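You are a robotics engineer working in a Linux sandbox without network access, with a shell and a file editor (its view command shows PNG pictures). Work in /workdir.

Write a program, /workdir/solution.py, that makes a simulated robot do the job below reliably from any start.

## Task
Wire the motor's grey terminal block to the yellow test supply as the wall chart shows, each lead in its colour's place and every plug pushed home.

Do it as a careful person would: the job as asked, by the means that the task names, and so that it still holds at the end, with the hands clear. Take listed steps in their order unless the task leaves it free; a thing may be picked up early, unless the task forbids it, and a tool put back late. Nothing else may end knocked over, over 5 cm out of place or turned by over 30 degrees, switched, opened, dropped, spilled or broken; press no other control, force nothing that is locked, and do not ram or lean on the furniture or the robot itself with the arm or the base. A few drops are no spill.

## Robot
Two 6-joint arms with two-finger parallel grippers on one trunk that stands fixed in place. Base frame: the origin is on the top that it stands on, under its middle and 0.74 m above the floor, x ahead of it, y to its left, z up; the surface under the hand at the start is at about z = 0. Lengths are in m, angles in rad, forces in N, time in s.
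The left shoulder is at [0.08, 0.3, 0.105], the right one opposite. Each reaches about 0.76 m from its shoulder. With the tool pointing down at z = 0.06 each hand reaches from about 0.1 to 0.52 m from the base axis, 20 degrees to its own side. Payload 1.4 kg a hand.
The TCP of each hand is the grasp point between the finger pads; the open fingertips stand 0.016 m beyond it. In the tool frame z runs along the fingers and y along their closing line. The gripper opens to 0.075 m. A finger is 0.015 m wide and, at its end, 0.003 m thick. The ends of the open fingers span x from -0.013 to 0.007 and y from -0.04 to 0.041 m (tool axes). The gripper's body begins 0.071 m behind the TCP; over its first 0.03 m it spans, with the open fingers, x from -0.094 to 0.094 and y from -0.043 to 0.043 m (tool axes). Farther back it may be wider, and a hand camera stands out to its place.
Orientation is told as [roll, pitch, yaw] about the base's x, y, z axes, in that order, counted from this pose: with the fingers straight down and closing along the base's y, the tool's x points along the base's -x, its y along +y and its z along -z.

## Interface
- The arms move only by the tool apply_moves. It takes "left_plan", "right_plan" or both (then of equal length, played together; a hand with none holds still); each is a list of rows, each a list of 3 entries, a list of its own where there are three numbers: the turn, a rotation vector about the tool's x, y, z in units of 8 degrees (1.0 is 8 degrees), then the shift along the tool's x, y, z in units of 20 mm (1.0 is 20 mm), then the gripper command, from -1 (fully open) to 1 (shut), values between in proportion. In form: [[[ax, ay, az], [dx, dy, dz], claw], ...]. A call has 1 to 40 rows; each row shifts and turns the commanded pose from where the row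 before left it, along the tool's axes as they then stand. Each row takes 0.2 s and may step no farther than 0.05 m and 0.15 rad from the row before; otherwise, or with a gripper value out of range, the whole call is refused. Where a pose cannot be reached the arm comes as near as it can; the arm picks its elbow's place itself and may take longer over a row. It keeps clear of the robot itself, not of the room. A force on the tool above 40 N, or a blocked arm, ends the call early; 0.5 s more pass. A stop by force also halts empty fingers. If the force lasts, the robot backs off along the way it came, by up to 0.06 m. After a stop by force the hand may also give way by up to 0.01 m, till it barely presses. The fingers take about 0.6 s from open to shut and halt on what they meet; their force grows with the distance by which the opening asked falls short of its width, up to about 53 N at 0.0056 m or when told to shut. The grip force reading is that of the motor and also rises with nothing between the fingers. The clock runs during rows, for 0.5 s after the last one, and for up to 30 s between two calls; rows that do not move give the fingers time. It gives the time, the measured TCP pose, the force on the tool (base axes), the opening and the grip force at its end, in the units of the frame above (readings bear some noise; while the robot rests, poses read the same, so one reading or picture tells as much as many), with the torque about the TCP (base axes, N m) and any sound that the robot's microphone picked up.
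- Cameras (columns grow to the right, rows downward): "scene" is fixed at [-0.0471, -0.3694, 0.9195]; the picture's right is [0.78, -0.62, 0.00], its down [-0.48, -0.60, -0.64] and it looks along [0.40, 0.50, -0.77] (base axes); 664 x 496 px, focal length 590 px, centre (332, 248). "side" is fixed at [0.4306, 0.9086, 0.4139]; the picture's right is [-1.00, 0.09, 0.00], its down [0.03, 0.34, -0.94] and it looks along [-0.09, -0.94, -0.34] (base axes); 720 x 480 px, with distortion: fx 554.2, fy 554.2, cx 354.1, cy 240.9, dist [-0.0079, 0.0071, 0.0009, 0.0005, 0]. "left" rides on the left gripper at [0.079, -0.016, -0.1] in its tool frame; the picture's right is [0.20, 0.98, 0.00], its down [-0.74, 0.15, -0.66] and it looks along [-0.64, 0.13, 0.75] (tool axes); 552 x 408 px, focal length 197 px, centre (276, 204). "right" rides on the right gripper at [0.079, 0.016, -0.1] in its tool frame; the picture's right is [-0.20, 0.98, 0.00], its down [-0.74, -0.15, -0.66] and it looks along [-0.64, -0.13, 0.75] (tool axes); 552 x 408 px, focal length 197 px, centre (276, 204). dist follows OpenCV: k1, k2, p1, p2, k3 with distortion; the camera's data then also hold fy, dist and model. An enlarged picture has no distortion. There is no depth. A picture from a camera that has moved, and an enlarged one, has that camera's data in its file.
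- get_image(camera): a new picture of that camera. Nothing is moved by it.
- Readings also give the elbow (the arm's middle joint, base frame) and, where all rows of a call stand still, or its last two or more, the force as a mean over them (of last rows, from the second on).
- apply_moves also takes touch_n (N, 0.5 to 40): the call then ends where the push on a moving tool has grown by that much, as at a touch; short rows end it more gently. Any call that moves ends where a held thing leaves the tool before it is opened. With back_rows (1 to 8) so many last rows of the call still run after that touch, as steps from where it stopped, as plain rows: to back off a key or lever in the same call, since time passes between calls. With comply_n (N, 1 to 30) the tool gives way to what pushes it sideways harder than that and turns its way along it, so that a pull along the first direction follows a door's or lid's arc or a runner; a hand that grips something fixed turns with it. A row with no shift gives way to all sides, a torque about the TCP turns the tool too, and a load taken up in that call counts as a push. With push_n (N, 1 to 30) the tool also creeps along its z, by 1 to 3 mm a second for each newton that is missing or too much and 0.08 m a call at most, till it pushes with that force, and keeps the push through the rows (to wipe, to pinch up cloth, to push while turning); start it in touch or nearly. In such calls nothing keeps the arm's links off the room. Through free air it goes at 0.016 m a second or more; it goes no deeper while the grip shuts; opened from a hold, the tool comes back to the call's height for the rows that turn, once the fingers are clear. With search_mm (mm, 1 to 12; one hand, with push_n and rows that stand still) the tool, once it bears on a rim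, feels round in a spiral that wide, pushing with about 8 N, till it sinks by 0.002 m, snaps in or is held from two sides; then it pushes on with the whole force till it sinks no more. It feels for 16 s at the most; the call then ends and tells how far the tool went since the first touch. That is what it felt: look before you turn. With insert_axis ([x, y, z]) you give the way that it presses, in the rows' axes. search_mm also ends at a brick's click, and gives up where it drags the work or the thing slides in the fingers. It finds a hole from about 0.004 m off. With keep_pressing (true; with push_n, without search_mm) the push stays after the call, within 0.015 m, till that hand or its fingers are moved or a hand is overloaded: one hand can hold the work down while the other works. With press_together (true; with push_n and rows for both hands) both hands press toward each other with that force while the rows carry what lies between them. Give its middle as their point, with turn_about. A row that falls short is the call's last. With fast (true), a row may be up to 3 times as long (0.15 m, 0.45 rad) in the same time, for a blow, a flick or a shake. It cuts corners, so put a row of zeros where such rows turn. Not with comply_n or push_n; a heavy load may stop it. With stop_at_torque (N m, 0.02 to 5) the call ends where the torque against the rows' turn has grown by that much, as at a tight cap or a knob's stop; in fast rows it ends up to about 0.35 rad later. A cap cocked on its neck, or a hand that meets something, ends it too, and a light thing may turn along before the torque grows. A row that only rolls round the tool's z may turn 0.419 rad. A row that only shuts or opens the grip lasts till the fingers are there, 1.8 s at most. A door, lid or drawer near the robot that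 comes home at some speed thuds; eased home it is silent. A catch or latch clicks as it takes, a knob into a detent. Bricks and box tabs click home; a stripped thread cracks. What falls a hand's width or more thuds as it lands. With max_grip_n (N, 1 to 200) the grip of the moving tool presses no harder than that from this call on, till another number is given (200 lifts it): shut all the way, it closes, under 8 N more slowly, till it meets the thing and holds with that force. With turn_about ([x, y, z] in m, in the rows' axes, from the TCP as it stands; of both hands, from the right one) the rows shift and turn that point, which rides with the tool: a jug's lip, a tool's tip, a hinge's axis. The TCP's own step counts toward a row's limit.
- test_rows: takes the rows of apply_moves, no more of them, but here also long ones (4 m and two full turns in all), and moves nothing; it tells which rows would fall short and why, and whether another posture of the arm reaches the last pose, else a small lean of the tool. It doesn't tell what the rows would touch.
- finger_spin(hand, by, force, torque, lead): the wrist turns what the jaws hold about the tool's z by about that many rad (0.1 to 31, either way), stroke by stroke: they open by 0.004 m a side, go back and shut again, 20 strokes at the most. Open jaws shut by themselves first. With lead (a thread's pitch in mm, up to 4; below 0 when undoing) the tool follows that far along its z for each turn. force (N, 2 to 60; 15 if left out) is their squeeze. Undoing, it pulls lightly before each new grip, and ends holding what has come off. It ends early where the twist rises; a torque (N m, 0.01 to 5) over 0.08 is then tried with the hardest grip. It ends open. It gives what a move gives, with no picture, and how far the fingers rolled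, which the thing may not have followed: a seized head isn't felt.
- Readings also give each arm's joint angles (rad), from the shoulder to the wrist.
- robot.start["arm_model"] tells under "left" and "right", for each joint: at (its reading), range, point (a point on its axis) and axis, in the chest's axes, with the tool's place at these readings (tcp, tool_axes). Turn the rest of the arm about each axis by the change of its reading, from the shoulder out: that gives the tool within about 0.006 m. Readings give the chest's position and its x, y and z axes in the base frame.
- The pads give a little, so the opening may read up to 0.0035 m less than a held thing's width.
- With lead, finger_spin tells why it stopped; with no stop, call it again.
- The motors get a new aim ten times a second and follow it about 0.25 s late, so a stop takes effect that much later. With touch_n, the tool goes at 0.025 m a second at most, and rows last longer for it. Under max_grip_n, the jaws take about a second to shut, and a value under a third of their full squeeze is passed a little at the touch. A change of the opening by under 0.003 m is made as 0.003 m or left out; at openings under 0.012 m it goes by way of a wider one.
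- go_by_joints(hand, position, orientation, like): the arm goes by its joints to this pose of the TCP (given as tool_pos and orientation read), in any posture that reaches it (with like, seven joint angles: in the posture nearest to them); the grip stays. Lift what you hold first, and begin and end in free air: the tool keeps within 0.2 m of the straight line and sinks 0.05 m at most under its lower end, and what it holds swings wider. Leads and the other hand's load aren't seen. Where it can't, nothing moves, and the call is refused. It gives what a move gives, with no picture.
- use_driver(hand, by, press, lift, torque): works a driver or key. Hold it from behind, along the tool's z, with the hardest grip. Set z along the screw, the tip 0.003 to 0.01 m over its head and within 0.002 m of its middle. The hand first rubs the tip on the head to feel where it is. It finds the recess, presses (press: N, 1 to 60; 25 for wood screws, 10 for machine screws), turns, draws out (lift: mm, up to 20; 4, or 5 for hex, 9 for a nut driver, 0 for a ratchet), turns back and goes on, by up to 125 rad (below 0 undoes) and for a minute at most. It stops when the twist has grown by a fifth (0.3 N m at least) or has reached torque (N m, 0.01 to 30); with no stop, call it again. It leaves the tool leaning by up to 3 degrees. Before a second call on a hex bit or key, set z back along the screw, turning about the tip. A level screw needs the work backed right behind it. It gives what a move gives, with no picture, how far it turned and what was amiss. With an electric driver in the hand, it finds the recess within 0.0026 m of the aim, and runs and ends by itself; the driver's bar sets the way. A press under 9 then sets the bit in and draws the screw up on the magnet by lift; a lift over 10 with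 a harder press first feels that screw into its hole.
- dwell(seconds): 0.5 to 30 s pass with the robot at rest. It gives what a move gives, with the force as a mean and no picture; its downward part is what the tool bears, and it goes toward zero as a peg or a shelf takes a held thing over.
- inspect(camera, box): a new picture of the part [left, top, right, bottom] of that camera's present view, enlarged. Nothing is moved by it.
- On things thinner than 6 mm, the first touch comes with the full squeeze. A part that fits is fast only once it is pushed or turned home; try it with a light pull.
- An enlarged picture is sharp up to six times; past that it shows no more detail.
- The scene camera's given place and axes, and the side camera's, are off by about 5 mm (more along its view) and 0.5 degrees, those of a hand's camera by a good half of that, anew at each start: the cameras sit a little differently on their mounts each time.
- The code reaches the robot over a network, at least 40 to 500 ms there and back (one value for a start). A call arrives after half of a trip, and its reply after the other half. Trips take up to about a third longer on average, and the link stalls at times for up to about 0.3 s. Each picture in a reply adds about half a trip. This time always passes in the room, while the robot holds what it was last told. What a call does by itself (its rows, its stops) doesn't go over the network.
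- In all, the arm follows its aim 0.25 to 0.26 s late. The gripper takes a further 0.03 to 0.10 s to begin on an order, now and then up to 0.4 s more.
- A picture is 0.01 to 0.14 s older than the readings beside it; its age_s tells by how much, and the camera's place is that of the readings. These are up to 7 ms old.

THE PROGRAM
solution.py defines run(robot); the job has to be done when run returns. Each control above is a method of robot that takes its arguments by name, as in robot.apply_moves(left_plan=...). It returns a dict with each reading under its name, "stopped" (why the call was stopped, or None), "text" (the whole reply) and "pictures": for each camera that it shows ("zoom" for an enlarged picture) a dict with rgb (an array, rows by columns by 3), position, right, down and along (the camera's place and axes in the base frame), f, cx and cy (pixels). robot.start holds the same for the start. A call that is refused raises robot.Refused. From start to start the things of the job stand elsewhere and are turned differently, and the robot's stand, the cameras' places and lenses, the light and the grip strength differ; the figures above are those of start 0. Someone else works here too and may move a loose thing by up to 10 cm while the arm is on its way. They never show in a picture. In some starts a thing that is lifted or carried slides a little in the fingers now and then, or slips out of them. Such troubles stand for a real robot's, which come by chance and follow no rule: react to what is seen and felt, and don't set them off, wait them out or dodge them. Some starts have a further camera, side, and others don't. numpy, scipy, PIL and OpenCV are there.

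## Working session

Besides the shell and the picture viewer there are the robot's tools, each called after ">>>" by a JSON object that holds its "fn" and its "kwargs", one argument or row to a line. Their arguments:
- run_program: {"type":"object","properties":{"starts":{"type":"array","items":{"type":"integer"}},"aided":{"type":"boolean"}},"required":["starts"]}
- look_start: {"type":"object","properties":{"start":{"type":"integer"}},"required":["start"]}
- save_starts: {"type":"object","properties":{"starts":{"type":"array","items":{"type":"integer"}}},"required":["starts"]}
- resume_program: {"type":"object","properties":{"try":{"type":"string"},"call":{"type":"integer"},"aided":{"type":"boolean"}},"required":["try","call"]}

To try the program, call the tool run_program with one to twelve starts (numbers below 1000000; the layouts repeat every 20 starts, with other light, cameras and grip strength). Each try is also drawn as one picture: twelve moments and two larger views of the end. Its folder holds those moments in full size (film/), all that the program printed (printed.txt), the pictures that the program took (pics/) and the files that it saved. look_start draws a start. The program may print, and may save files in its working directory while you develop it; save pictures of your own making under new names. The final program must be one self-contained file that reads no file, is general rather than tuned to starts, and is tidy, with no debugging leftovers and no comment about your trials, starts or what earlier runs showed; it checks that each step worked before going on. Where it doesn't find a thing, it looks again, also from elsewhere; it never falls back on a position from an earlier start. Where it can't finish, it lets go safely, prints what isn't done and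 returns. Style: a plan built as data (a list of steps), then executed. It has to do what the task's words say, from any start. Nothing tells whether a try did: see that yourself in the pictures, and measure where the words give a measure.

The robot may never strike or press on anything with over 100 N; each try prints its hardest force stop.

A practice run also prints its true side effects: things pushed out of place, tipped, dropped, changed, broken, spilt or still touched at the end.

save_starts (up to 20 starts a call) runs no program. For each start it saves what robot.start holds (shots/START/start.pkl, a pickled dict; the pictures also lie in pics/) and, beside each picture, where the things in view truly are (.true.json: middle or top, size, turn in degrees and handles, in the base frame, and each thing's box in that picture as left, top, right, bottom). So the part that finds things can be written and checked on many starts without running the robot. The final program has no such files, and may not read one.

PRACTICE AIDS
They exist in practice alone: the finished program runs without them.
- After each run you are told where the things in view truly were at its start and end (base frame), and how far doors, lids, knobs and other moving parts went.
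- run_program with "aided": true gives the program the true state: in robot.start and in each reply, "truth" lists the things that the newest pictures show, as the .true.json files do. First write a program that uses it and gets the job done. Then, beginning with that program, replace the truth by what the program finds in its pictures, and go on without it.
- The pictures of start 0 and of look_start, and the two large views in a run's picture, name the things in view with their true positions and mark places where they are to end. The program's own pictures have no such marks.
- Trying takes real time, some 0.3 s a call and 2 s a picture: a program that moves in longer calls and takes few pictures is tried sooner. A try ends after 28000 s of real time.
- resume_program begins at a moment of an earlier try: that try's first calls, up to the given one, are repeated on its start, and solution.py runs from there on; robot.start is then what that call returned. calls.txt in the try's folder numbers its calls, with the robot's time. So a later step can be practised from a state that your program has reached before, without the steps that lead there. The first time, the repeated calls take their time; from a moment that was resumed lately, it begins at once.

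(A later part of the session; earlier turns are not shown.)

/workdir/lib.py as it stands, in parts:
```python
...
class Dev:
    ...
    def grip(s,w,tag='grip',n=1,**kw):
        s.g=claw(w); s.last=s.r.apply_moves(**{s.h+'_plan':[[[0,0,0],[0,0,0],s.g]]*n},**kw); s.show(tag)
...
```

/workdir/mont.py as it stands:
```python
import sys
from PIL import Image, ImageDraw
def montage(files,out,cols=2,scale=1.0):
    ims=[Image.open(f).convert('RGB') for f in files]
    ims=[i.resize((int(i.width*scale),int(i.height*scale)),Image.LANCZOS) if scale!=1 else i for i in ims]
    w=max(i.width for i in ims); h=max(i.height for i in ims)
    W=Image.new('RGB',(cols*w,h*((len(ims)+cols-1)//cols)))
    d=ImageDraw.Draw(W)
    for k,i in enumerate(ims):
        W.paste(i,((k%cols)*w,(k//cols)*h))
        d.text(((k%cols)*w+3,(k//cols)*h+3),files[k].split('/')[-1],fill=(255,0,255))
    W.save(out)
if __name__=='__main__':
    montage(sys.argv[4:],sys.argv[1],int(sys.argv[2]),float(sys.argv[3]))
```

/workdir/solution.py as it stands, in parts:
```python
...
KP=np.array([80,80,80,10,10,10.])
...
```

>>> {"fn": "resume_program", "kwargs": {
  "try": "009_start1",
  "call": 68,
  "aided": true
}}

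```text
start 1: the program ran to its end; ended at 103 s after 47 calls; force stops 0; side effects: none; picture: runs/012_start1/film.png
truly, at the start (base frame, m): black lead middle [0.232, 0.179, 0.006]; black plug middle [0.174, 0.316, 0.007], turned -43.0 degrees; black plug middle [0.173, 0.21, 0.007], turned -87.0 degrees; green lead middle [0.261, 0.178, 0.008]; green plug middle [0.233, 0.381, 0.007], turned -46.0 degrees; green plug middle [0.237, -0.008, 0.006], turned -13.0 degrees; brown lead middle [0.123, -0.04, 0.005]; brown plug middle [0.056, 0.163, 0.006], turned -88.0 degrees; brown plug middle [0.195, -0.179, 0.008], turned -81.0 degrees; blue lead middle [0.273, -0.057, 0.008]; blue plug middle [0.152, -0.03, 0.006], turned 135.0 degrees; blue plug middle [0.401, -0.195, 0.007], turned 179.0 degrees; inlet filter middle [0.415, -0.25, 0.014], turned -90.0 degrees; valve diaphragm middle [0.35, -0.275, 0.007], turned 90.0 degrees; valve plunger middle [0.337, -0.21, 0.019], turned 90.0 degrees; valve diaphragm middle [0.29, -0.275, 0.007], turned 90.0 degrees
truly, at the end (base frame, m): black lead middle [0.292, 0.235, 0.013]; black plug middle [0.162, 0.312, 0.008], turned -5.0 degrees; black plug middle [0.239, 0.227, 0.009], turned -34.0 degrees; green lead middle [0.323, 0.253, 0.032]; green plug middle [0.229, 0.39, 0.007], turned -37.0 degrees; green plug middle [0.419, 0.236, 0.062], turned 30.0 degrees; brown lead middle [0.123, -0.04, 0.005]; brown plug middle [0.056, 0.163, 0.006], turned -88.0 degrees; brown plug middle [0.195, -0.179, 0.008], turned -81.0 degrees; blue lead middle [0.358, 0.119, 0.013]; blue plug middle [0.337, 0.313, 0.023], turned -21.0 degrees; blue plug middle [0.349, -0.093, 0.007], turned 121.0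 degrees; inlet filter middle [0.415, -0.25, 0.014], turned -90.0 degrees; valve diaphragm middle [0.35, -0.275, 0.007], turned 90.0 degrees; valve plunger middle [0.337, -0.21, 0.019], turned 90.0 degrees; valve diaphragm middle [0.29, -0.275, 0.007], turned 90.0 degrees
```

```bash
cd /workdir && cat runs/012_start1/dev.txt
```

```text
start t 68.6 [408.6 233.8 106.5] [ -0.3 -11.8 -44.9] F [-0.9, 0.6, -1.2] w 0.0115 55.5 
[-0.001   0.0026  0.    ]
settle t 71.2 [406.1 236.2 105.9] [ -0.3 -11.5 -44.9] F [-1.7, 0.2, -0.6] w 0.0115 55.8 
    err [-1.5 -0.2 -1.6]
    truth green plug [0.416, 0.235, 0.083] 30.0 2
down t 73.1 [406.6 236.2 105.2] [ -0.2 -11.6 -44.9] F [1.7, -0.6, 1.2] w 0.0115 56.2 
    truth green plug [0.417, 0.235, 0.082] 30.0 2
down t 74.7 [406.4 236.4 102.5] [ -0.3 -11.6 -44.9] F [0.6, -0.9, 3.4] w 0.0115 55.6 
    truth green plug [0.417, 0.235, 0.08] 30.0 2
down t 76.4 [406.4 236.2 102.4] [ -0.2 -11.6 -44.9] F [1.8, -0.5, 4.7] w 0.0115 56.1 
    truth green plug [0.417, 0.235, 0.08] 30.0 2
down t 78.0 [406.4 236.3 102.3] [ -0.3 -11.7 -45. ] F [2.0, -1.5, 5.7] w 0.0115 56.4 
    truth green plug [0.417, 0.235, 0.08] 30.0 2
    truth green plug [0.417, 0.235, 0.08] 30.0 2
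push5 t 80.2 [406.3 236.4 102.1] [ -0.3 -11.6 -45. ] F [-0.5, 0.0, 6.0] w 0.0115 55.8 
    truth green plug [0.417, 0.235, 0.08] 30.0 2
push8 t 81.9 [405.9 236.  101.8] [ -0.3 -11.7 -45. ] F [-1.9, 0.7, 7.6] w 0.0115 55.9 
    truth green plug [0.417, 0.235, 0.08] 30.0 2
push11 t 83.5 [405.7 235.8 101.5] [ -0.3 -11.6 -45. ] F [-0.5, 0.0, 11.5] w 0.0115 55.3 
    truth green plug [0.417, 0.235, 0.08] 30.0 2
push14 t 85.1 [407.2 236.7  90.3] [ -0.7 -11.  -45. ] F [0.0, 0.0, 6.8] w 0.0115 56.2 
    truth green plug [0.419, 0.236, 0.068] 30.0 2
push17 t 86.8 [407.  236.9  87.3] [ -0.4 -11.4 -45.2] F [0.3, -0.9, 16.0] w 0.0115 55.8 
    truth green plug [0.419, 0.236, 0.066] 30.0 2
push20 t 88.4 [406.9 237.1  86.8] [ -0.4 -11.4 -45.2] F [-1.1, -0.1, 18.8] w 0.0115 55.5 
    truth green plug [0.419, 0.236, 0.066] 30.0 2
push24 t 90.0 [406.  236.1  85.8] [ -0.4 -11.4 -45. ] F [-0.4, 1.0, 22.2] w 0.0115 56.0 
    truth green plug [0.419, 0.236, 0.066] 30.0 2
push28 t 91.7 [405.5 236.4  80.3] [ -0.8 -11.  -44.9] F [0.5, 0.1, 24.6] w 0.0115 56.3 ['heard: snap']
    truth green plug [0.419, 0.236, 0.062] 30.0 1
push10 t 93.6 [407.5 235.4  83.1] [ -0.1 -11.8 -45. ] F [1.4, -0.8, 12.4] w 0.0115 55.6 
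    truth green plug [0.419, 0.236, 0.062] 30.0 1
push0 t 95.5 [407.6 236.   84.3] [  0.1 -12.3 -45. ] F [0.5, 0.0, 1.8] w 0.0115 55.9 
    truth green plug [0.419, 0.236, 0.062] 30.0 2
push-4 t 97.2 [407.8 236.3  84.7] [  0.  -12.3 -44.9] F [-0.5, 0.3, -3.3] w 0.0115 55.4 
    truth green plug [0.419, 0.236, 0.062] 30.0 2
push0 t 98.8 [407.6 235.6  84.4] [  0.1 -12.3 -45. ] F [1.8, 0.6, 0.6] w 0.0115 56.3 
    truth green plug [0.419, 0.236, 0.062] 30.0 2
    truth green plug [0.419, 0.236, 0.062] 30.0 2
grip t 100.9 [407.5 235.6  84.4] [  0.1 -12.3 -45.1] F [1.3, -0.3, -0.1] w 0.0244 0.2 
    truth green plug [0.419, 0.236, 0.062] 30.0 1
up t 102.6 [406.  235.5 108.3] [ -0.4 -11.6 -45. ] F [-2.4, 0.1, -2.9] w 0.0244 0.1 
    truth green plug [0.419, 0.236, 0.062] 30.0 1
```

```bash
cd /workdir
python3 - <<'EOF'
from lib import *
from PIL import Image
log=pickle.load(open('runs/004_start1/log.pkl','rb'))
fs=[]
for i,(tag,r,c) in enumerate(log):
    print(i,tag,r['left_grip_width'],round(c['f']),round(c['cx']),round(c['cy']),np.round(r['left_tool_pos'],3))
    if len(fs)<9: Image.fromarray(c['rgb']).save(f'v/f{i}.png'); fs.append(f'v/f{i}.png')
import mont; mont.montage(fs,'v/a.png',3)
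print(r['text']); print(c.keys())
EOF
```

```text
0 finger 0.075 591 276 264 [0.237 0.258 0.096]
1 finger 0.0381 1183 276 444 [0.238 0.259 0.096]
2 finger 0.019 1183 276 444 [0.238 0.259 0.096]
3 finger 0.0109 1183 276 444 [0.238 0.259 0.096]
4 finger 0.0 1183 276 444 [0.238 0.259 0.096]
5 view 0.075 197 276 204 [0.412 0.296 0.121]
6 zoom 0.075 394 276 388 [0.412 0.296 0.121]
7 view 0.075 197 276 204 [0.413 0.198 0.121]
8 zoom 0.075 394 276 388 [0.413 0.198 0.121]
9 view 0.075 197 276 204 [0.412 0.118 0.102]
10 zoom 0.075 394 276 388 [0.412 0.118 0.102]
11 view 0.075 197 276 204 [0.414 0.198 0.117]
12 zoom 0.075 394 276 388 [0.414 0.198 0.117]
13 view 0.075 197 276 204 [0.41  0.25  0.116]
14 zoom 0.075 394 276 388 [0.41  0.25  0.116]
15 view 0.075 197 276 204 [0.411 0.247 0.117]
16 zoom 0.075 394 276 388 [0.411 0.247 0.117]
17 view 0.075 197 276 204 [0.412 0.2   0.121]
18 zoom 0.075 394 276 388 [0.412 0.2   0.121]
19 view 0.075 197 276 204 [0.441 0.195 0.116]
20 zoom 0.075 394 276 388 [0.441 0.195 0.116]
21 view 0.075 197 276 204 [0.411 0.198 0.12 ]
22 zoom 0.075 394 276 388 [0.411 0.198 0.12 ]
23 view 0.075 197 276 204 [0.412 0.2   0.121]
24 zoom 0.075 394 276 388 [0.412 0.2   0.121]
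25 view 0.075 197 276 204 [0.411 0.097 0.102]
26 zoom 0.075 394 276 388 [0.411 0.097 0.102]
27 view 0.075 197 276 204 [0.416 0.3   0.117]
28 zoom 0.075 394 276 388 [0.416 0.3   0.117]
t: 51.4
left_tool_pos: [0.4163, 0.3, 0.1173]
left_orientation: [0.0, -0.005, -0.002]
left_ft_force: [4.6, 0.3, 1.0]
left_moment: [0.04, -0.02, -0.04]
left_grip_width: 0.075
left_gripper_force: 0.1
left_joint angles: [0.0, 0.504, 0.0, 1.22, 1.41, 1.571, -0.002]
left_elbow: [0.2079, 0.3002, 0.3361]
right_tool_pos: [0.3985, -0.2956, 0.1206]
right_orientation: [0.011, 0.021, 0.018]
right_ft_force: [-0.3, -0.8, 0.2]
right_moment: [0.0, -0.02, 0.03]
right_grip_width: 0.075
right_gripper_force: 0.1
right_joint angles: [0.009, 0.456, 0.0, 1.286, 1.422, 1.56, -0.009]
right_elbow: [0.196, -0.2991, 0.3419]
chest position: [0.0001, -0.0001, 0.1051]
chest axes: [[1.0, 0.0001, 0.0], [-0.0001, 1.0, 0.0], [0.0, 0.0, 1.0]]
dict_keys(['position', 'right', 'down', 'along', 'f', 'cx', 'cy', 'age_s', 'rgb'])
```

View /workdir/v/a.png

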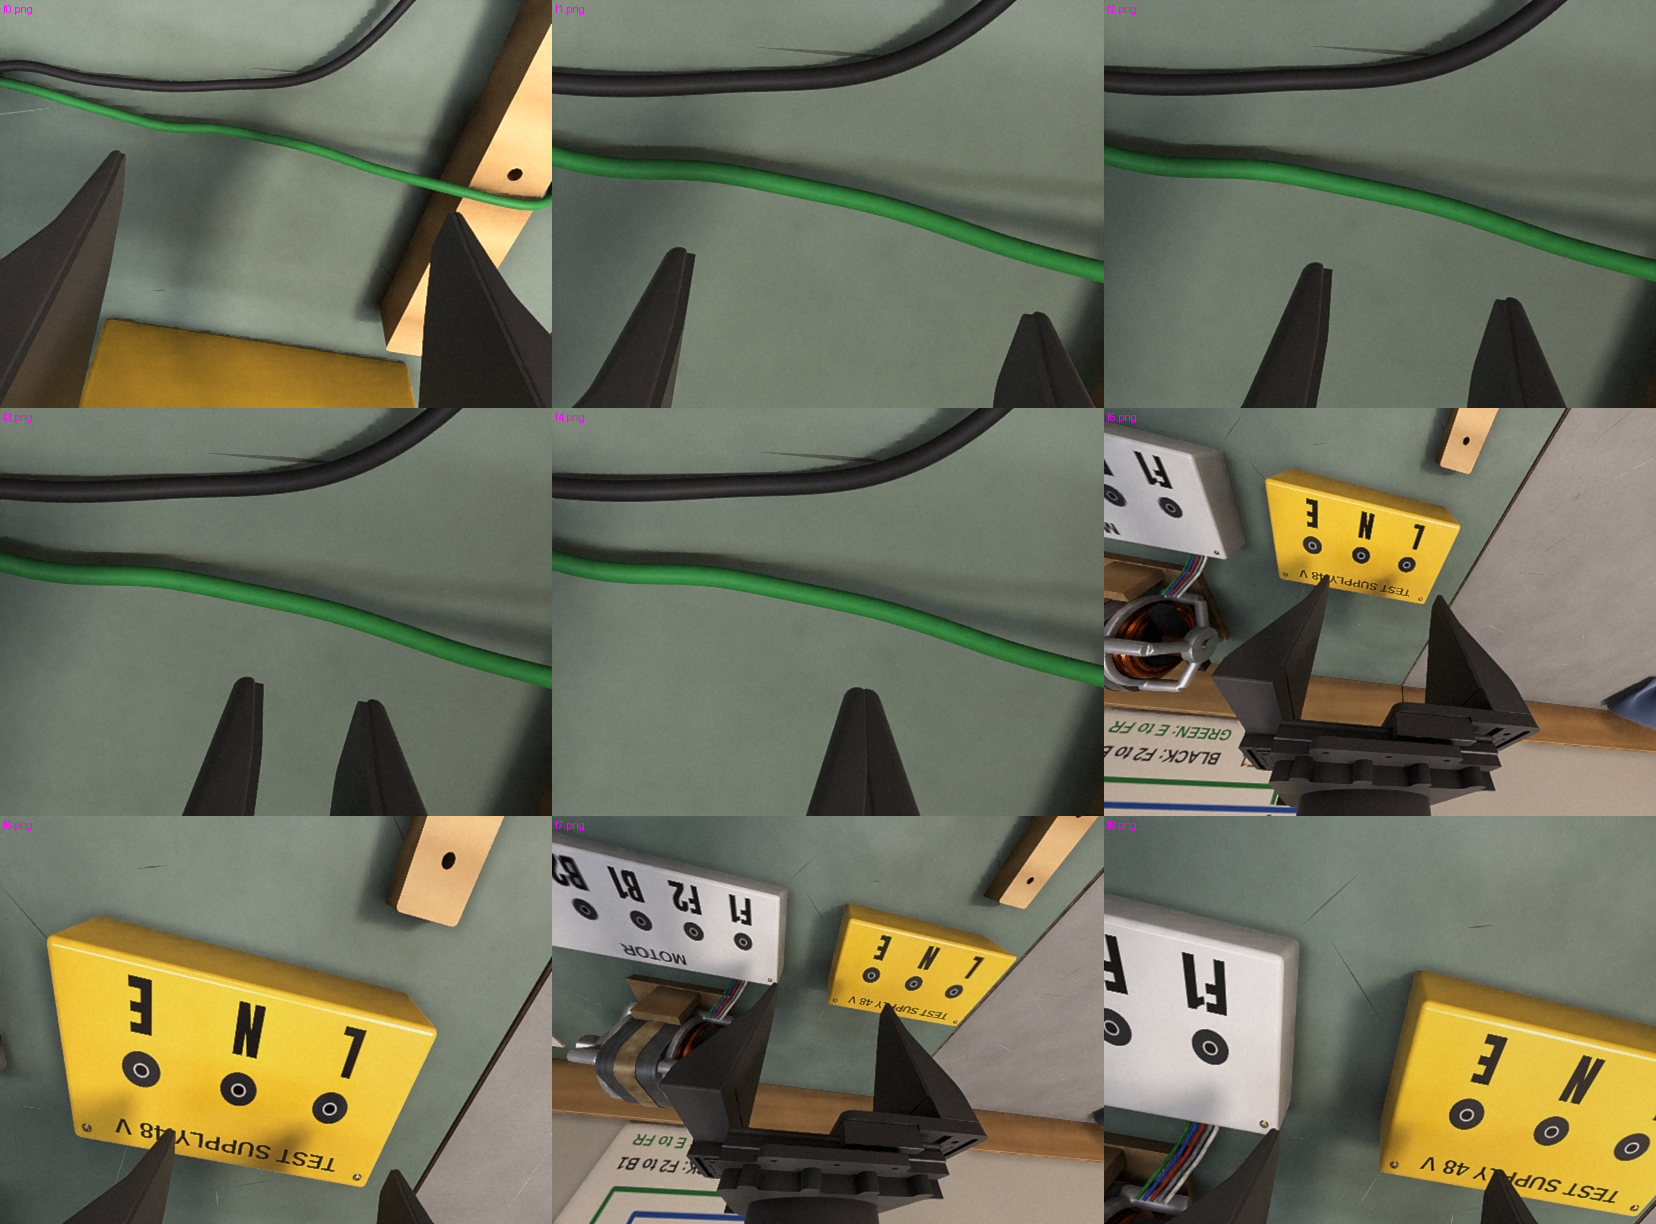

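```bash
mkdir -p /workdir/src && cd /workdir/src && cat > a_head.py <<'EOF'
"""Wire the motor's terminal block to the test supply as the wall chart shows.

One arm does the work. It calibrates itself on the sockets, then takes the plugs one by one:
it picks a plug up by its rear end, turns it upright in the fingers by leaning its pin on the
side of a wooden rack, guides the pin into its socket by eye and pushes it home.
"""
from collections import namedtuple
from itertools import product

import cv2
import numpy as np
from scipy.optimize import least_squares
from scipy.spatial.transform import Rotation

# The parts' dimensions (m).
SOCKET_PITCH, DISC_RADIUS, RING_HEIGHT = 0.042, 0.008, 0.0008
SUPPLY_TOP, BLOCK_TOP = 0.0547, 0.0387
RACK_TOP, RACK_LENGTH, RACK_WIDTH, RACK_PITCH = 0.024, 0.15, 0.025, 0.038
BODY_RADIUS, BODY_LENGTH, PIN_RADIUS, PIN_LENGTH = 0.00645, 0.031, 0.002, 0.018
BOSS_FROM_REAR, BOSS_REACH, BOSS_RADIUS = 0.020, 0.0155, 0.003
CORD_LENGTH = 0.42

UP = np.array([0.0, 0.0, 1.0])


class Trouble(Exception):
    """A step did not work out."""


# ---------------------------------------------------------------------------- geometry

def unit(v):
    return v / np.linalg.norm(v, axis=-1, keepdims=True)


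def dot(a, b):
    return np.sum(a * b, axis=-1)


def apply(matrix, vector):
    return np.einsum('...ij,...j->...i', matrix, np.asarray(vector, float))


def stack(*parts):
    return np.stack(np.broadcast_arrays(*parts), axis=-1)


def level(angle):
    """The horizontal unit vector with this heading."""
    return stack(np.cos(angle), np.sin(angle), 0.0)


def heading(v):
    return np.arctan2(v[..., 1], v[..., 0])


def turn(axis, angle):
    """Rotation matrices about the x (0), y (1) or z (2) axis."""
    matrix = np.zeros(np.shape(angle) + (3, 3))
    i, j = (axis + 1) % 3, (axis + 2) % 3
    matrix[..., axis, axis] = 1
    matrix[..., i, i] = matrix[..., j, j] = np.cos(angle)
    matrix[..., j, i] = np.sin(angle)
    matrix[..., i, j] = -np.sin(angle)
    return matrix


def from_vector(vector):
    return Rotation.from_rotvec(vector).as_matrix()


def to_vector(matrix):
    return Rotation.from_matrix(matrix).as_rotvec()


def grid(*values):
    """All combinations of the values, as one flat array for each."""
    return [axis.ravel() for axis in np.meshgrid(*values, indexing='ij')]


EOF
cat > b_arm.py <<'EOF'
# ---------------------------------------------------------------------------- the arm

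HANG = np.diag([-1.0, 1.0, -1.0])
SHOULDER, UPPER_ARM = np.array([0.02, 0, 0.105]), np.array([0, 0, 0.264])
FOREARM, WRIST_LINK = np.array([0.245, 0, 0.06]), np.array([0, 0, -0.074])
WRIST_TO_TCP = np.array([0.044, 0, 0.1663])
LOWEST = np.array([-2.58, -1.536, 0.035, -1.536, -1.536, -2.059])
HIGHEST = np.array([2.58, 2.059, 3.054, 1.536, 1.536, 2.059])
STIFFNESS = np.array([80.0, 80, 80, 10, 10, 10])
FRICTION = np.array([5, 13, 9, 10, 9, 7]) / 1000
SHAKE = np.outer([1.8, -1.6, 1.3, -1.1, 0.9, -0.7, 0.4, 0], FRICTION * [1, 1, -1, 1, -1, 1])
OPEN = 0.075
FINGER = np.array([  # x, z and thickness of points on a finger's outline, in the tool frame
    (0.007, 0.016, 0.003), (-0.005, 0.016, 0.003), (0.007, 0.004, 0.005), (-0.017, 0.004, 0.005),
    (0.008, -0.008, 0.007), (-0.029, -0.008, 0.007), (0.009, -0.022, 0.011), (-0.043, -0.022, 0.01),
    (0.011, -0.04, 0.016), (-0.06, -0.036, 0.012), (0.012, -0.058, 0.021), (-0.096, -0.046, 0.012)])
PALM = np.array([(x, y, z) for x in (-0.096, -0.042, 0.012) for y in (-0.045, 0, 0.045)
                 for z in (-0.062, -0.1)] + [(0.094, y, -0.09) for y in (-0.03, 0.03)])


class Arm:
    """One arm. Joints and poses are true ones; the calibration links them to the readings."""

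    def __init__(self, robot, hand):
        self.robot, self.hand = robot, hand
        self.side = 1 if hand == 'left' else -1
        self.base = np.array([0.06, 0.3 * self.side, 0])
        self.errors = np.zeros(10)
        self.reply = robot.start
        self.aim = None
        self.opening = OPEN

    def links(self, q):
        """The elbow, the wrist's two joints and the tool's axes."""
        plane = turn(2, q[..., 0])
        elbow = self.base + apply(plane, SHOULDER + apply(turn(1, q[..., 1]), UPPER_ARM))
        knuckle = elbow + apply(plane @ turn(1, q[..., 1] + q[..., 2] - np.pi / 2), FOREARM)
        bent = plane @ turn(1, q[..., 1:4].sum(-1) - np.pi)
        axes = bent @ turn(0, q[..., 4]) @ turn(2, q[..., 5]) @ HANG
        return elbow, knuckle, knuckle + apply(bent, WRIST_LINK), axes

    def forward(self, q):
        wrist, axes = self.links(q)[2:]
        return wrist + apply(axes, WRIST_TO_TCP), axes

    def inverse(self, place, axes):
        """The joints for a pose; not a number where it is out of reach."""
        wrist = place - apply(axes, WRIST_TO_TCP) - self.base
        yaw = heading(wrist)
        local = turn(2, -yaw) @ axes @ HANG
        pitch = np.arctan2(local[..., 0, 2], local[..., 2, 2])
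        out = np.hypot(wrist[..., 0], wrist[..., 1]) - WRIST_LINK[2] * np.sin(pitch) - SHOULDER[0]
        high = wrist[..., 2] - WRIST_LINK[2] * np.cos(pitch) - SHOULDER[2]
        upper, fore, span = UPPER_ARM[2], np.linalg.norm(FOREARM), np.hypot(out, high)
        with np.errstate(invalid='ignore'):
            shoulder = np.arctan2(out, high) - np.arccos(
                (upper ** 2 + span ** 2 - fore ** 2) / (2 * upper * span))
            elbow = np.arctan2(FOREARM[2], FOREARM[0]) + np.arccos(
                (span ** 2 - upper ** 2 - fore ** 2) / (2 * upper * fore))
        return stack(yaw, shoulder, elbow, pitch + np.pi - shoulder - elbow,
                     np.arcsin(np.clip(-local[..., 1, 2], -1, 1)),
                     np.arctan2(local[..., 1, 0], local[..., 1, 1]))

    def error(self, q, errors=None):
        """True minus read joints: an offset for each, and a sag under the arm's weight."""
        errors = self.errors if errors is None else errors
        elbow, knuckle, wrist, axes = self.links(q)
        out, palm = level(q[..., 0]), wrist + 0.07 * axes[..., 2]
        levers = stack(0.0, dot(elbow + knuckle - 2 * self.base, out) / 2, dot(knuckle - elbow, out),
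                       dot(palm - knuckle, out), dot(wrist - palm, np.cross(UP, out)), 0.0)
        return errors[:6] + levers * np.r_[0, errors[6:], 0]

    def margin(self, q):
        """How far the joints are from their ends and the elbow from being straight (rad)."""
        read = q - self.error(q)
        room = np.minimum(read - LOWEST, HIGHEST - read).min(-1)
        return np.nan_to_num(np.minimum(room, read[..., 2] - 0.5), nan=-1.0)

    def jacobian(self, q, point):
        place, axes = self.forward(q + np.vstack([np.zeros(6), 1e-5 * np.eye(6)]))
        moved = place + apply(axes, point)
        return (moved[1:] - moved[0]).T / 1e-5

    def outline(self, q, opening):
        """Points on the hand's surface, in the base frame."""
        x, z, thickness = FINGER.T
        points = np.vstack([stack(x, side * (opening / 2 + thickness), z) for side in (-1, 1)] + [PALM])
        place, axes = self.forward(q)
        return place[..., None, :] + points @ np.swapaxes(axes, -1, -2)

    def reading(self, name):
        return self.reply[f'{self.hand}_{name}']

    def read_pose(self):
        axes = Rotation.from_euler('xyz', self.reading('orientation')).as_matrix() @ HANG
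        return np.array(self.reading('tool_pos')), axes

    def joints(self):
        read = self.inverse(*self.read_pose())
        return read + self.error(read)

    def pose(self):
        return self.forward(self.joints())

    def command(self, q):
        """The pose to ask for so that the joints truly come to q."""
        return self.forward(q - self.error(q - self.error(q)))

    def jump(self, q):
        """Go to q by the joints; the commanded pose is known afresh from there."""
        place, axes = self.command(q)
        angles = Rotation.from_matrix(axes @ HANG).as_euler('xyz')
        self.reply = self.robot.go_by_joints(
            hand=self.hand, position=place.tolist(), orientation=angles.tolist())
        self.aim = q

    def rows(self, path):
        places, axes = self.command(np.vstack([self.aim, *path]))
        back = np.swapaxes(axes[:-1], -1, -2)
        turns = to_vector(back @ axes[1:]) / np.radians(8)
        shifts = apply(back, np.diff(places, axis=0)) / 0.02
        claw = float(1 - 2 * self.opening / OPEN)
        return [[a.tolist(), b.tolist(), claw] for a, b in zip(turns, shifts)]

    def play(self, path, **options):
        """Run through these joints, one row each, and return the replies' text."""
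        text = ''
        for first in range(0, len(path), 40):
            part = path[first:first + 40]
            self.reply = self.robot.apply_moves(**{f'{self.hand}_plan': self.rows(part)}, **options)
            self.aim = part[-1]
            text += self.reply['text']
            if self.reply['stopped'] or 'out of reach' in self.reply['text']:
                reason = self.reply['stopped'] or 'out of reach'
                self.aim = self.joints()
                self.jump(self.aim)
                raise Trouble(f'the arm stopped: {reason}')
        return text

    def through(self, *goals, step=0.04, start=None):
        """A path through the goals, straight in the joints, with rows of at most step."""
        path, last = [], self.aim if start is None else start
        for goal in goals:
            places, axes = self.forward(np.linspace(last, goal, 17))
            shift = np.linalg.norm(np.diff(places, axis=0), axis=1).max()
            spin = np.linalg.norm(to_vector(np.swapaxes(axes[:-1], 1, 2) @ axes[1:]), axis=1).max()
            count = int(16 * max(shift / step, spin / 0.14)) + 1
            path += list(np.linspace(last, goal, count + 1)[1:])
            last = goal
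        return path

    def shifted(self, q, shift):
        """The joints with the tool shifted; it leans outward as far as the wrist needs."""
        place, axes = self.forward(q)
        leans = np.array([0] + [sign * angle for angle in np.arange(0.05, 0.8, 0.05) for sign in (-1, 1)])
        plane = turn(2, q[0])
        options = self.inverse(place + shift, plane @ turn(1, leans) @ plane.T @ axes)
        usable = np.flatnonzero(self.margin(options) > 0.02)
        if not usable.size:
            raise Trouble('the way is out of reach')
        return options[usable[0]]

    def line(self, q, shift, step=0.02):
        """A straight path from q."""
        count = int(np.linalg.norm(shift) / 0.02) + 1
        goals = [self.shifted(q, shift * (k + 1) / count) for k in range(count)]
        return self.through(*goals, step=step, start=q)

    def settle(self, q, step=0.02):
        """Go to q with a fading shake, which keeps the joints' friction from holding them off it."""
        self.play(self.through(q + SHAKE[0], step=step) + list(q + SHAKE[1:]))

    def grip(self, opening, force=200):
        self.opening = opening
        self.play([self.aim], max_grip_n=force)
        return self.reading('grip_width')


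EOF
cat > c_view.py <<'EOF'
# ---------------------------------------------------------------------------- pictures

WIDTH, HEIGHT = 552, 408
WIDE_BOX = (138, 20, 414, 224)


class View:
    """A picture and the place and axes (right, down, along) of its camera."""

    def __init__(self, picture, place=None, axes=None):
        self.rgb, self.focal = picture['rgb'], picture['f']
        self.centre = np.array([picture['cx'], picture['cy']]) - 0.5
        self.place = np.array(picture['position']) if place is None else place
        self.axes = stack(picture['right'], picture['down'], picture['along']) if axes is None else axes

    def project(self, points):
        local = (points - self.place) @ self.axes
        return self.centre + self.focal * local[..., :2] / np.maximum(local[..., 2:], 1e-3)

    def slopes(self, pixels):
        return (pixels - self.centre) / self.focal

    def rays(self, pixels):
        slopes = self.slopes(pixels)
        return unit(stack(slopes[..., 0], slopes[..., 1], 1.0) @ self.axes.T)

    def at_height(self, pixels, height):
        rays = self.rays(pixels)
        return self.place + rays * (height - self.place[2]) / np.minimum(rays[..., 2:], -1e-3)

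    def scale(self, point):
        """Pixels to the metre at this point."""
        return self.focal / ((point - self.place) @ self.axes[:, 2])


def sample(image, pixels, outside=0.0):
    """The image's values at pixels of any shape."""
    flat = np.asarray(pixels, np.float32).reshape(-1, 2)
    padded = np.pad(flat, ((0, -len(flat) % 256), (0, 0))).reshape(-1, 256, 2)
    values = cv2.remap(image, padded, None, cv2.INTER_LINEAR, borderValue=(outside,) * 4)
    return values.reshape(-1, *image.shape[2:])[:len(flat)].reshape(pixels.shape[:-1] + image.shape[2:])


def blur(image, sigma):
    return cv2.GaussianBlur(image.astype(np.float32), (0, 0), sigma)


class Camera:
    """The camera on a hand."""

    def __init__(self, arm):
        self.arm = arm
        self.whole = View(arm.reply['pictures'][arm.hand])
        place, axes = arm.read_pose()
        self.nominal = (self.whole.place - place) @ axes, axes.T @ self.whole.axes
        self.errors = np.zeros(6)

    def mount(self, errors=None):
        """The camera's place and axes in the tool frame."""
        errors = self.errors if errors is None else errors
        return self.nominal[0] + errors[:3], self.nominal[1] @ from_vector(errors[3:])

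    def pose(self, q, errors=None):
        place, axes = self.arm.forward(q)
        offset, turned = self.mount(errors)
        return place + apply(axes, offset), axes @ turned

    def take(self, box):
        self.arm.reply = self.arm.robot.inspect(camera=self.arm.hand, box=[int(v) for v in box])
        return View(self.arm.reply['pictures']['zoom'], *self.pose(self.arm.joints()))

    def zoom(self, point, half_height):
        """An enlarged picture around a point."""
        self.whole.place, self.whole.axes = self.pose(self.arm.joints())
        half = np.clip(half_height * self.whole.scale(point), HEIGHT / 12, HEIGHT / 2)
        half = np.array([half * WIDTH / HEIGHT, half])
        middle = np.clip(self.whole.project(point), half, np.array([WIDTH, HEIGHT]) - half)
        return self.take(np.round(np.r_[middle - half, middle + half]))


def dark_spots(view, height, radius):
    """The middle pixels of the dark round spots of about this radius on a level surface."""
    grey = blur(view.rgb[..., :2].mean(2), 0.6)
    size = int(4 * radius * view.focal / (view.place[2] - height)) | 1
    ground = cv2.morphologyEx(grey, cv2.MORPH_CLOSE, np.ones((size, size), np.uint8))
    spots = []
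    for outline in cv2.findContours(np.uint8(grey < 0.55 * ground), cv2.RETR_LIST, cv2.CHAIN_APPROX_NONE)[0]:
        if len(outline) < 14:
            continue
        points = view.at_height(outline[:, 0].astype(float), height)
        weights = np.linalg.lstsq(stack(2 * points[:, 0], 2 * points[:, 1], 1.0),
                                  dot(points[:, :2], points[:, :2]), rcond=None)[0]
        middle = np.r_[weights[:2], height]
        radii = np.linalg.norm(points - middle, axis=1)
        if not 0.7 < radii.mean() / radius < 1.3 or radii.std() > 0.08 * radius + 0.3 / view.scale(middle):
            continue
        circle = radii.mean() * level(np.linspace(0, 2 * np.pi, 24, endpoint=False))
        ring, dark, around = (sample(grey, view.project(middle + k * circle)) for k in (0.37, 0.7, 1.5))
        ringed = np.median(ring) > np.median(dark) + 8
        if np.percentile(around, 25) > 1.6 * np.median(dark) and ringed == (radius == DISC_RADIUS):
            spots.append(view.project(middle))
    return np.array(spots).reshape(-1, 2)


def fingertips(views):
    """The picture slopes of the two open fingertips, which alone stay dark in all views."""
    grey = blur(np.percentile([view.rgb.mean(2) for view in views], 85, axis=0), 0.7)
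    tips = []
    for left, right in ((0, WIDTH // 2), (WIDTH // 2, WIDTH)):
        part = grey[HEIGHT // 2:, left:right]
        limit = (np.percentile(part, 2) + np.median(part)) / 2
        count, labels, stats, _ = cv2.connectedComponentsWithStats(np.uint8(part < limit))
        if count < 2:
            raise Trouble('the fingertips are not seen')
        rows, columns = np.nonzero(labels == 1 + np.argmax(stats[1:, cv2.CC_STAT_AREA]))
        tips.append([left + columns[rows <= rows.min() + 2].mean(), HEIGHT // 2 + rows.min() - 0.5])
    return views[0].slopes(np.array(tips))


EOF
```

```text
(no output)
```

```bash
cd /workdir/src && cat > e_bench.py <<'EOF'
# ---------------------------------------------------------------------------- the bench

class Row:
    """Evenly spaced sockets or holes, counted from the left. The pose is x, y, z and heading."""

    def __init__(self, count, pitch, top, radius):
        self.count, self.pitch, self.top, self.radius = count, pitch, top, radius
        self.pose = None

    def points(self, pose=None):
        pose = self.pose if pose is None else pose
        return pose[:3] + np.outer(self.pitch * (np.arange(self.count) - (self.count - 1) / 2), level(pose[3]))

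    def solid(self, length, before, behind):
        """The box around the row: so long, and reaching so far to the robot and away from it."""
        middle = self.pose[:3] + level(self.pose[3] + np.pi / 2) * (behind - before) / 2
        return Solid(middle, self.pose[3], length, before + behind, self.pose[2])


class Solid:
    """An upright box that stands on the bench."""

    def __init__(self, middle, angle, length, width, top):
        self.middle, self.axes = np.r_[middle[:2], top / 2], turn(2, angle)
        self.half = np.array([length, width, top]) / 2

    def distance(self, points):
        beyond = np.abs((points - self.middle) @ self.axes) - self.half
        return np.linalg.norm(np.maximum(beyond, 0), axis=-1) + np.minimum(beyond.max(-1), 0)

    def hides(self, eye, points):
        """Whether the box lies between the eye and each of the points."""
        start, way = (eye - self.middle) @ self.axes, (points - eye) @ self.axes + 1e-9
        near, far = (-self.half - start) / way, (self.half - start) / way
        enter, leave = np.minimum(near, far).max(-1), np.maximum(near, far).min(-1)
        return (enter < leave) & (enter < 1) & (leave > 0)


class Bench:
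    """What stands fixed around the arm."""

    def __init__(self, arm):
        self.supply = Row(3, SOCKET_PITCH, SUPPLY_TOP, DISC_RADIUS)
        self.block = Row(5, SOCKET_PITCH, BLOCK_TOP, DISC_RADIUS)
        self.racks = []
        self.plugged = {}
        self.robot = [Solid(arm.base, 0, 0.07, 0.07, 0.16), Solid(np.zeros(3), 0, 0.09, 0.09, 0.3)]

    def rows(self):
        return [row for row in (self.supply, self.block, *self.racks) if row.pose is not None]

    def socket(self, name):
        return np.vstack([self.supply.points(), self.block.points()])[SOCKETS.index(name)]

    def boxes(self):
        solids = []
        if self.supply.pose is not None:
            solids.append(self.supply.solid(0.147, 0.045, 0.04))
        if self.block.pose is not None:
            middle, angle = self.block.pose[:3], self.block.pose[3]
            ahead = level(angle + np.pi / 2)
            solids += [self.block.solid(0.23, 0.045, 0.04),
                       Solid(middle + 0.15 * ahead, angle, 0.2, 0.16, 0.135),
                       Solid(middle + 0.37 * ahead, angle, 2.0, 0.2, 1.0)]
        return solids

    def solids(self):
        plugs = [Solid(self.socket(name), 0, 0.014, 0.014, self.socket(name)[2] + BODY_LENGTH)
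                 for name in self.plugged]
        racks = [rack.solid(RACK_LENGTH, RACK_WIDTH / 2, RACK_WIDTH / 2) for rack in self.racks]
        return self.robot + self.boxes() + racks + plugs

    def clearance(self, points):
        """The least distance of each set of points from the solids."""
        return np.min([solid.distance(points).min(-1) for solid in self.solids()], axis=0)


EOF
cat > f_job.py <<'EOF'
# ---------------------------------------------------------------------------- looking around

SURVEY_BOXES = ((38, 0, 276, 176), (276, 0, 514, 176))


class Worker:
    """An arm with its camera: moves clear of things, looks, and calibrates itself."""

    def __init__(self, robot, hand):
        self.arm = Arm(robot, hand)
        self.camera = Camera(self.arm)
        self.bench = Bench(self.arm)
        self.sightings = []
        self.tips = None
        self.arm.jump(self.arm.joints())

    def room(self, q, opening=None):
        """The hand's distance from the solids and from a layer of loose things on the bench."""
        points = self.arm.outline(q, self.arm.opening if opening is None else opening)
        return np.minimum(self.bench.clearance(points), points[..., 2].min(-1) - 0.04)

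    def travel(self, goal, step=0.04):
        """Go to the goal through free air, arching over what is in the way."""
        arm, start = self.arm, self.arm.aim
        share = np.linspace(0, 1, 13)[:, None]
        wanted = min(0.03, self.room(start) - 0.002, self.room(goal) - 0.002)
        arch = np.minimum(1, 4 * np.minimum(share, 1 - share))
        best = None
        for rise, outward in sorted(product((0, 0.08, 0.16, 0.3), (0, 0.15, 0.3)), key=sum):
            way = start + share * (goal - start) - arch * np.array([0, rise, outward, 0, 0, 0])
            lack = max(wanted - self.room(way).min(), 0) + max(-arm.margin(way).min(), 0)
            if best is None or lack < best[0] - 1e-4:
                best = lack, way
        arm.play(arm.through(*best[1][3::3], step=step) + [goal])

    def viewpoints(self, target, distance, rows=(50, 110)):
        """Joints from which the target shows in the free part of the picture, and the lines of sight."""
        roll, pitch, swing, row = grid(np.radians(np.arange(-90, 91, 22.5)), np.radians(np.arange(-60, 31, 10)),
                                       np.radians([-20, 0, 20]), rows)
        offset, turned = self.camera.mount()
        slopes = self.camera.whole.slopes(stack(WIDTH / 2, row))
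        sight = unit(stack(slopes[:, 0], slopes[:, 1], 1.0)) @ turned.T
        axes = turn(2, heading(target - self.arm.base)) @ turn(1, pitch) @ turn(0, swing) @ turn(2, roll) @ HANG
        q = self.arm.inverse(target - apply(axes, offset + distance * sight), axes)
        usable = self.arm.margin(q) > 0.08
        usable[usable] = self.room(q[usable]) > 0.02
        return q[usable], apply(axes, sight)[usable]

    def look_at(self, target, distance, sight=-UP):
        """Bring the camera to see the target, as nearly along this line of sight as it can."""
        for stretch in (1, 1.25, 1.5, 2):
            q, sights = self.viewpoints(target, distance * stretch)
            if len(q):
                cost = np.linalg.norm(sights - sight, axis=1) + 0.15 * np.linalg.norm(q - self.arm.aim, axis=1)
                self.travel(q[np.argmin(cost)])
                return True
        return False

    def find_row(self, row, guesses):
        """Look at the guessed places until the whole row of sockets is seen."""
        for guess in guesses:
            for _ in range(3):
                if not self.look_at(np.r_[guess[:2], row.top], 0.22):
                    break
                view = self.camera.take((96, 0, 456, 266))
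                spots = dark_spots(view, row.top, row.radius)
                points = view.at_height(spots, row.top)
                red, _, blue = sample(blur(view.rgb, 3), view.project(points + [0.012, 0.012, 0])).T
                points = points[(blue < 0.45 * red) == (row is self.bench.supply)]
                if not len(points):
                    break
                points, guess = points[np.argsort(-points[:, 1])], points.mean(0)
                steps = np.diff(points, axis=0)
                if len(points) == row.count and np.abs(steps - steps.mean(0)).max() < 0.2 * row.pitch:
                    row.pose = np.r_[guess, heading(steps.mean(0))]
                    return
        raise Trouble('the sockets are not found')

    def sight_rows(self, view):
        """Note the known sockets and holes that the view shows."""
        read = self.arm.inverse(*self.arm.read_pose())
        for row in self.bench.rows():
            for spot in dark_spots(view, row.top, row.radius):
                misses = np.linalg.norm(row.points() - view.at_height(spot, row.top), axis=1)
                if misses.min() < 0.35 * row.pitch:
                    self.sightings.append((row, np.argmin(misses), read, view.slopes(spot)))

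    def adjust(self):
        """Fit the joints' errors, the camera's mount and the rows to all sightings."""
        arm, camera, rows = self.arm, self.camera, self.bench.rows()
        owners, places, reads, slopes = zip(*self.sightings)
        firsts = np.cumsum([0] + [row.count for row in rows])
        index = [firsts[rows.index(row)] + place for row, place in zip(owners, places)]
        reads, slopes = np.array(reads), np.array(slopes)
        spread = np.r_[0.002, [0.05] * 5, [0.03] * 4, [0.003] * 3, [0.006] * 3]
        before = np.array([row.pose for row in rows])
        before[:, 2] = [row.top for row in rows]

        def misses(x):
            poses = x[16:].reshape(-1, 4)
            points = np.vstack([row.points(pose) for row, pose in zip(rows, poses)])[index]
            place, axes = camera.pose(reads + arm.error(reads, x[:10]), x[10:16])
            local = np.einsum('ni,nij->nj', points - place, axes)
            parts = [(local[:, :2] - slopes * local[:, 2:]) / 0.0006, x[:16] / spread,
                     (poses - before) / [0.05, 0.05, 0.0004, 0.3]]
            if self.tips is not None:
                offset, turned = camera.mount(x[10:16])
                local = (FINGERTIPS - offset) @ turned
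                parts.append((local[:, :2] - self.tips * local[:, 2:]) / 0.0003)
            return np.concatenate([part.ravel() for part in parts])

        guess = np.r_[arm.errors, camera.errors, before.ravel()]
        x = least_squares(misses, guess, loss='soft_l1', f_scale=2, x_scale=0.01).x
        asked = arm.aim - arm.error(arm.aim - arm.error(arm.aim))
        arm.errors, camera.errors = x[:10], x[10:16]
        arm.aim = asked + arm.error(asked)
        for row, pose in zip(rows, x[16:].reshape(-1, 4)):
            row.pose = pose
        return 0.0006 * np.median(np.abs(misses(x)[:slopes.size]))

    def calibrate(self):
        """See the sockets from many postures, and the fingertips with them."""
        targets = [self.bench.socket(name) for name in ('N', 'F2', 'B2')]
        options = np.vstack([self.viewpoints(target, distance, rows=(100,))[0]
                             for target in targets for distance in (0.18, 0.25)])
        chosen = [self.arm.aim]
        for _ in range(12):
            gaps = np.linalg.norm((options[:, None] - np.array(chosen)) * [2, 1, 1, 1, 1, 0.5], axis=2)
            chosen.append(options[np.argmax(gaps.min(1))])
        views, left = [], chosen[1:]
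        while left:
            self.travel(left.pop(np.argmin([np.abs(q - self.arm.aim).max() for q in left])))
            views.append(self.camera.take(WIDE_BOX))
            self.sight_rows(views[-1])
            if len(self.sightings) > 4:
                self.adjust()
        self.tips = fingertips(views)
        if len(self.sightings) < 15 or self.adjust() > 0.0015:
            raise Trouble('the pictures of the sockets do not agree')

    def survey_poses(self, ground):
        """A few postures from which all these points on the bench are seen well."""
        arm = self.arm
        yaw, out, high, pitch, roll = grid(np.radians(np.arange(-135, 136, 15)), np.arange(0.1, 0.5, 0.08),
                                           (0.14, 0.2), np.radians([-45, -25, 0, 20]), np.radians([-80, 0, 80]))
        q = arm.inverse(arm.base + out[:, None] * level(yaw) + np.outer(high, UP),
                        turn(2, yaw) @ turn(1, pitch) @ turn(2, roll) @ HANG)
        q = q[arm.margin(q) > 0.08]
        q = q[self.room(q, 0) > 0.035]
        place, axes = self.camera.pose(q)
        way = ground - place[:, None]
        local = way @ axes
        pixels = self.camera.whole.centre + self.camera.whole.focal * local[..., :2] / np.maximum(local[..., 2:], 1e-3)
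        seen = (np.abs(pixels - [276, 88]) < [225, 78]).all(-1) & (local[..., 2] > 0)
        for solid in self.bench.robot + self.bench.boxes():
            seen &= ~solid.hides(place[:, None], ground)
        quality = seen * np.clip((-unit(way)[..., 2] - 0.5) / 0.25, 0, 1) * np.clip((0.45 - local[..., 2]) / 0.12, 0, 1)
        poses, covered = [], np.zeros(len(ground))
        while True:
            gains = np.maximum(quality - covered, 0).sum(1)
            if gains.max() < 0.008 * len(ground):
                return sorted(poses, key=lambda joints: joints[0])
            poses.append(q[np.argmax(gains)])
            covered = np.maximum(covered, quality[np.argmax(gains)])


def locate_supply(robot):
    """Roughly where the scene camera shows yellow things on the bench, the largest first."""
    view = View(robot.start['pictures']['scene'])
    hue, saturation, value = cv2.split(cv2.cvtColor(cv2.GaussianBlur(view.rgb, (0, 0), 1), cv2.COLOR_RGB2HSV))
    yellow = np.uint8((hue >= 17) & (hue <= 35) & (saturation > 150) & (value > 60))
    _, _, stats, middles = cv2.connectedComponentsWithStats(cv2.morphologyEx(yellow, cv2.MORPH_OPEN, np.ones((5, 5))))
    points = view.at_height(middles[1:][np.argsort(-stats[1:, cv2.CC_STAT_AREA])], 0.7 * SUPPLY_TOP)
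    return [point for point in points if 0.2 < point[0] < 0.6 and abs(point[1]) < 0.8]


def park(arm):
    """Draw the hand back and up, turned to its own side."""
    yaw = 0.7 * arm.side
    arm.jump(arm.inverse(arm.base + 0.22 * level(yaw) + 0.2 * UP, turn(2, yaw) @ turn(1, -0.4) @ HANG))


EOF
sed -i "s/^UP = np.array/SOCKETS = ('L', 'N', 'E', 'F1', 'F2', 'B1', 'B2', 'FR')\nUP = np.array/" a_head.py
sed -i "s/^WIDE_BOX = .*/WIDE_BOX = (138, 20, 414, 224)\nFINGERTIPS = np.array([[0.007, -0.039, 0.016], [0.007, 0.039, 0.016]])/" c_view.py
cat > ../harness.py <<'EOF'
"""dev only: log every call, replay logs"""
import pickle, time, glob, json, os, sys, traceback
import numpy as np
np.set_printoptions(precision=4,suppress=True,linewidth=170)
class Logged:
    def __init__(s,robot):
        s._r=robot; s.start=robot.start; s.Refused=robot.Refused; s._f=open('calls.pkl','wb'); s.n=0; s.t=robot.start['t']; s.truth={}
        s.txt=open('dev.txt','w'); pickle.dump(('start',{},robot.start),s._f); s.pics=0; s.last=robot.start
    def say(s,*a): print('[%d t%.0f p%d]'%(s.n,s.t,s.pics),*a,file=s.txt,flush=True)
    def __getattr__(s,name):
        def call(**kw):
            s.n+=1
            try: r=getattr(s._r,name)(**kw)
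            except s.Refused as e:
                s.say('REFUSED',name,e); raise
            s.t=r.get('t',s.t); slim=dict(r); s.last=r
            if r.get('pictures'):
                slim['pictures']={k:{a:b for a,b in v.items() if a!='rgb'} for k,v in r['pictures'].items()}; s.pics+=1
            pickle.dump((name,kw,slim),s._f); s._f.flush()
            extra=[l for l in r.get('text','').split('\n') if l and not l.startswith(('t:','left_','right_','chest','left joints','right joints'))]
            if extra and name!='inspect': s.say('  !',name,extra)
            return r
        return call
def load(run):
    out=[]
    with open(run+'/calls.pkl','rb') as f:
        while True:
            try: out.append(pickle.load(f))
            except EOFError: return out
def pic_files(run,calls):
    fs=sorted(glob.glob(run+'/pics/*_zoom.png'),key=lambda p:int(os.path.basename(p).split('_')[0]))
    n=sum(c[0]=='inspect' for c in calls)
    return fs[len(fs)-n:]
class Replay:
    class Refused(Exception): pass
    def __init__(s,run):
        s.calls=load(run); s.start=s.calls[0][2]; s.n=0; s.files=pic_files(run,s.calls); s.pics=0; s.t=0
    def say(s,*a): print('[%d t%.0f p%d]'%(s.n,s.t,s.pics),*a)
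    def __getattr__(s,name):
        def call(**kw):
            import cv2
            s.n+=1; nm,k,r=s.calls[s.n]; assert nm==name,(s.n,nm,name)
            if name=='inspect':
                r=dict(r); r['pictures']={'zoom':dict(r['pictures']['zoom'],rgb=cv2.imread(s.files[s.pics])[...,::-1].copy())}; s.pics+=1
            s.t=r.get('t',s.t); s.last=r
            return r
        return call
EOF
cat > z_data.py <<'EOF'
import sys; sys.path.insert(0,'/workdir')
import harness, pickle, time
def run(robot):
    robot=harness.Logged(robot); say=robot.say
    g=locate_supply(robot); say(g)
    park(Arm(robot,'right'))
    w=Worker(robot,'left'); b=w.bench
    w.find_row(b.supply,g); say(b.supply.pose)
    w.find_row(b.block,[b.supply.pose[:3]+0.245*level(b.supply.pose[3])]); say(b.block.pose)
    w.calibrate(); say(len(w.sightings),w.adjust(),np.degrees(w.arm.errors[:6]),w.arm.errors[6:],w.camera.errors,b.supply.pose,b.block.pose)
    x,y=grid(np.arange(-0.42,0.08,0.025),np.arange(-0.42,0.45,0.025))
    ground=(b.supply.pose[:3]+b.block.pose[:3])/2*[1,1,0]+stack(x,y,0.005)
    ground=ground[b.clearance(ground[:,None])>0.01]
    t=time.process_time(); poses=w.survey_poses(ground); say(len(poses),time.process_time()-t)
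    w.arm.grip(0); out=[]; plugs=[]
    def keep(tag,v): out.append((tag,robot.pics-1,v.place,v.axes,robot.last.get('truth')))
    for q in poses:
        w.travel(q)
        for box in SURVEY_BOXES:
            keep('survey',w.camera.take(box))
            for t in robot.last['truth']:
                if 'plug' in t['name'] and all(np.linalg.norm(np.array(t['centre'])-p['centre'])>0.005 for p in plugs): plugs.append(t)
    plugs.sort(key=lambda t:-heading(np.array(t['centre'])-w.arm.base))
    for t in plugs:
        p=np.array(t['centre']); a=heading(p-w.arm.base)
        for s in (-1,1):
            if w.look_at(p,0.2,unit(-UP+0.35*s*level(a+np.pi/2))): keep(t,w.camera.zoom(p,0.055))
    pickle.dump((out,w.arm.errors,w.camera.errors,b.supply.pose,b.block.pose,w.tips),open('data.pkl','wb'))
EOF
cd .. && cat src/{a_head,b_arm,c_view,e_bench,f_job,z_data}.py > solution.py && python3 - <<'EOF'
import pickle, numpy as np, solution as S
class R: pass
for i in range(20):
    r=R(); r.start=pickle.load(open(f'shots/{i}/start.pkl','rb'))
    print(i,[np.round(p,3).tolist() for p in S.locate_supply(r)], r.start['left_tool_pos'])
a=S.Arm(r,'left'); print(a.joints(), r.start['left_joint angles'])
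a=S.Arm(r,'right');yaw=-0.7; q=a.inverse(a.base + 0.22 * S.level(yaw) + 0.2 * S.UP, S.turn(2, yaw) @ S.turn(1, -0.4) @ S.HANG); print(q,a.margin(q))
EOF
```

```text
0 [[0.364, 0.209, 0.038]] [0.3989, 0.2946, 0.1154]
1 [[0.411, 0.278, 0.038]] [0.3973, 0.2948, 0.1149]
2 [[0.427, 0.581, 0.038], [0.368, 0.537, 0.038], [0.36, 0.612, 0.038]] [0.3993, 0.2951, 0.1174]
3 [[0.409, 0.367, 0.038]] [0.1899, 0.6306, 0.1113]
4 [[0.407, 0.314, 0.038]] [0.3975, 0.2944, 0.1168]
5 [[0.389, 0.36, 0.038]] [0.3996, 0.2946, 0.1161]
6 [[0.379, 0.62, 0.038]] [0.3982, 0.2949, 0.1255]
7 [[0.362, 0.206, 0.038]] [0.3975, 0.295, 0.1161]
8 [[0.421, 0.24, 0.038]] [0.396, 0.2943, 0.1108]
9 [[0.426, 0.252, 0.038], [0.384, 0.313, 0.038]] [0.398, 0.2954, 0.1055]
10 [[0.407, 0.268, 0.038]] [0.3985, 0.2944, 0.1093]
11 [[0.423, 0.589, 0.038]] [0.397, 0.2949, 0.1147]
12 [[0.408, 0.271, 0.038]] [0.3985, 0.2948, 0.1151]
13 [[0.401, 0.34, 0.038], [0.41, 0.418, 0.038], [0.443, 0.456, 0.038]] [0.3979, 0.2946, 0.116]
14 [[0.405, 0.263, 0.038]] [0.3921, 0.2948, 0.1169]
15 [[0.402, 0.357, 0.038]] [0.3985, 0.2992, 0.1159]
16 [[0.4, 0.251, 0.038]] [0.3983, 0.2952, 0.1252]
17 [[0.424, 0.248, 0.038]] [0.3966, 0.2946, 0.1154]
18 [[0.42, 0.57, 0.038]] [0.3973, 0.2951, 0.1156]
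19 [[0.407, 0.305, 0.038]] [0.3986, 0.2946, 0.1201]
[-0.0094  0.4385  1.3085  1.3995 -0.0101  0.0124] [0.009, 0.438, 0.0, 1.309, 1.4, 1.56, 0.012]
[-0.7    -0.3494  1.8149  1.2761  0.      0.    ] 0.2598955564501306
```

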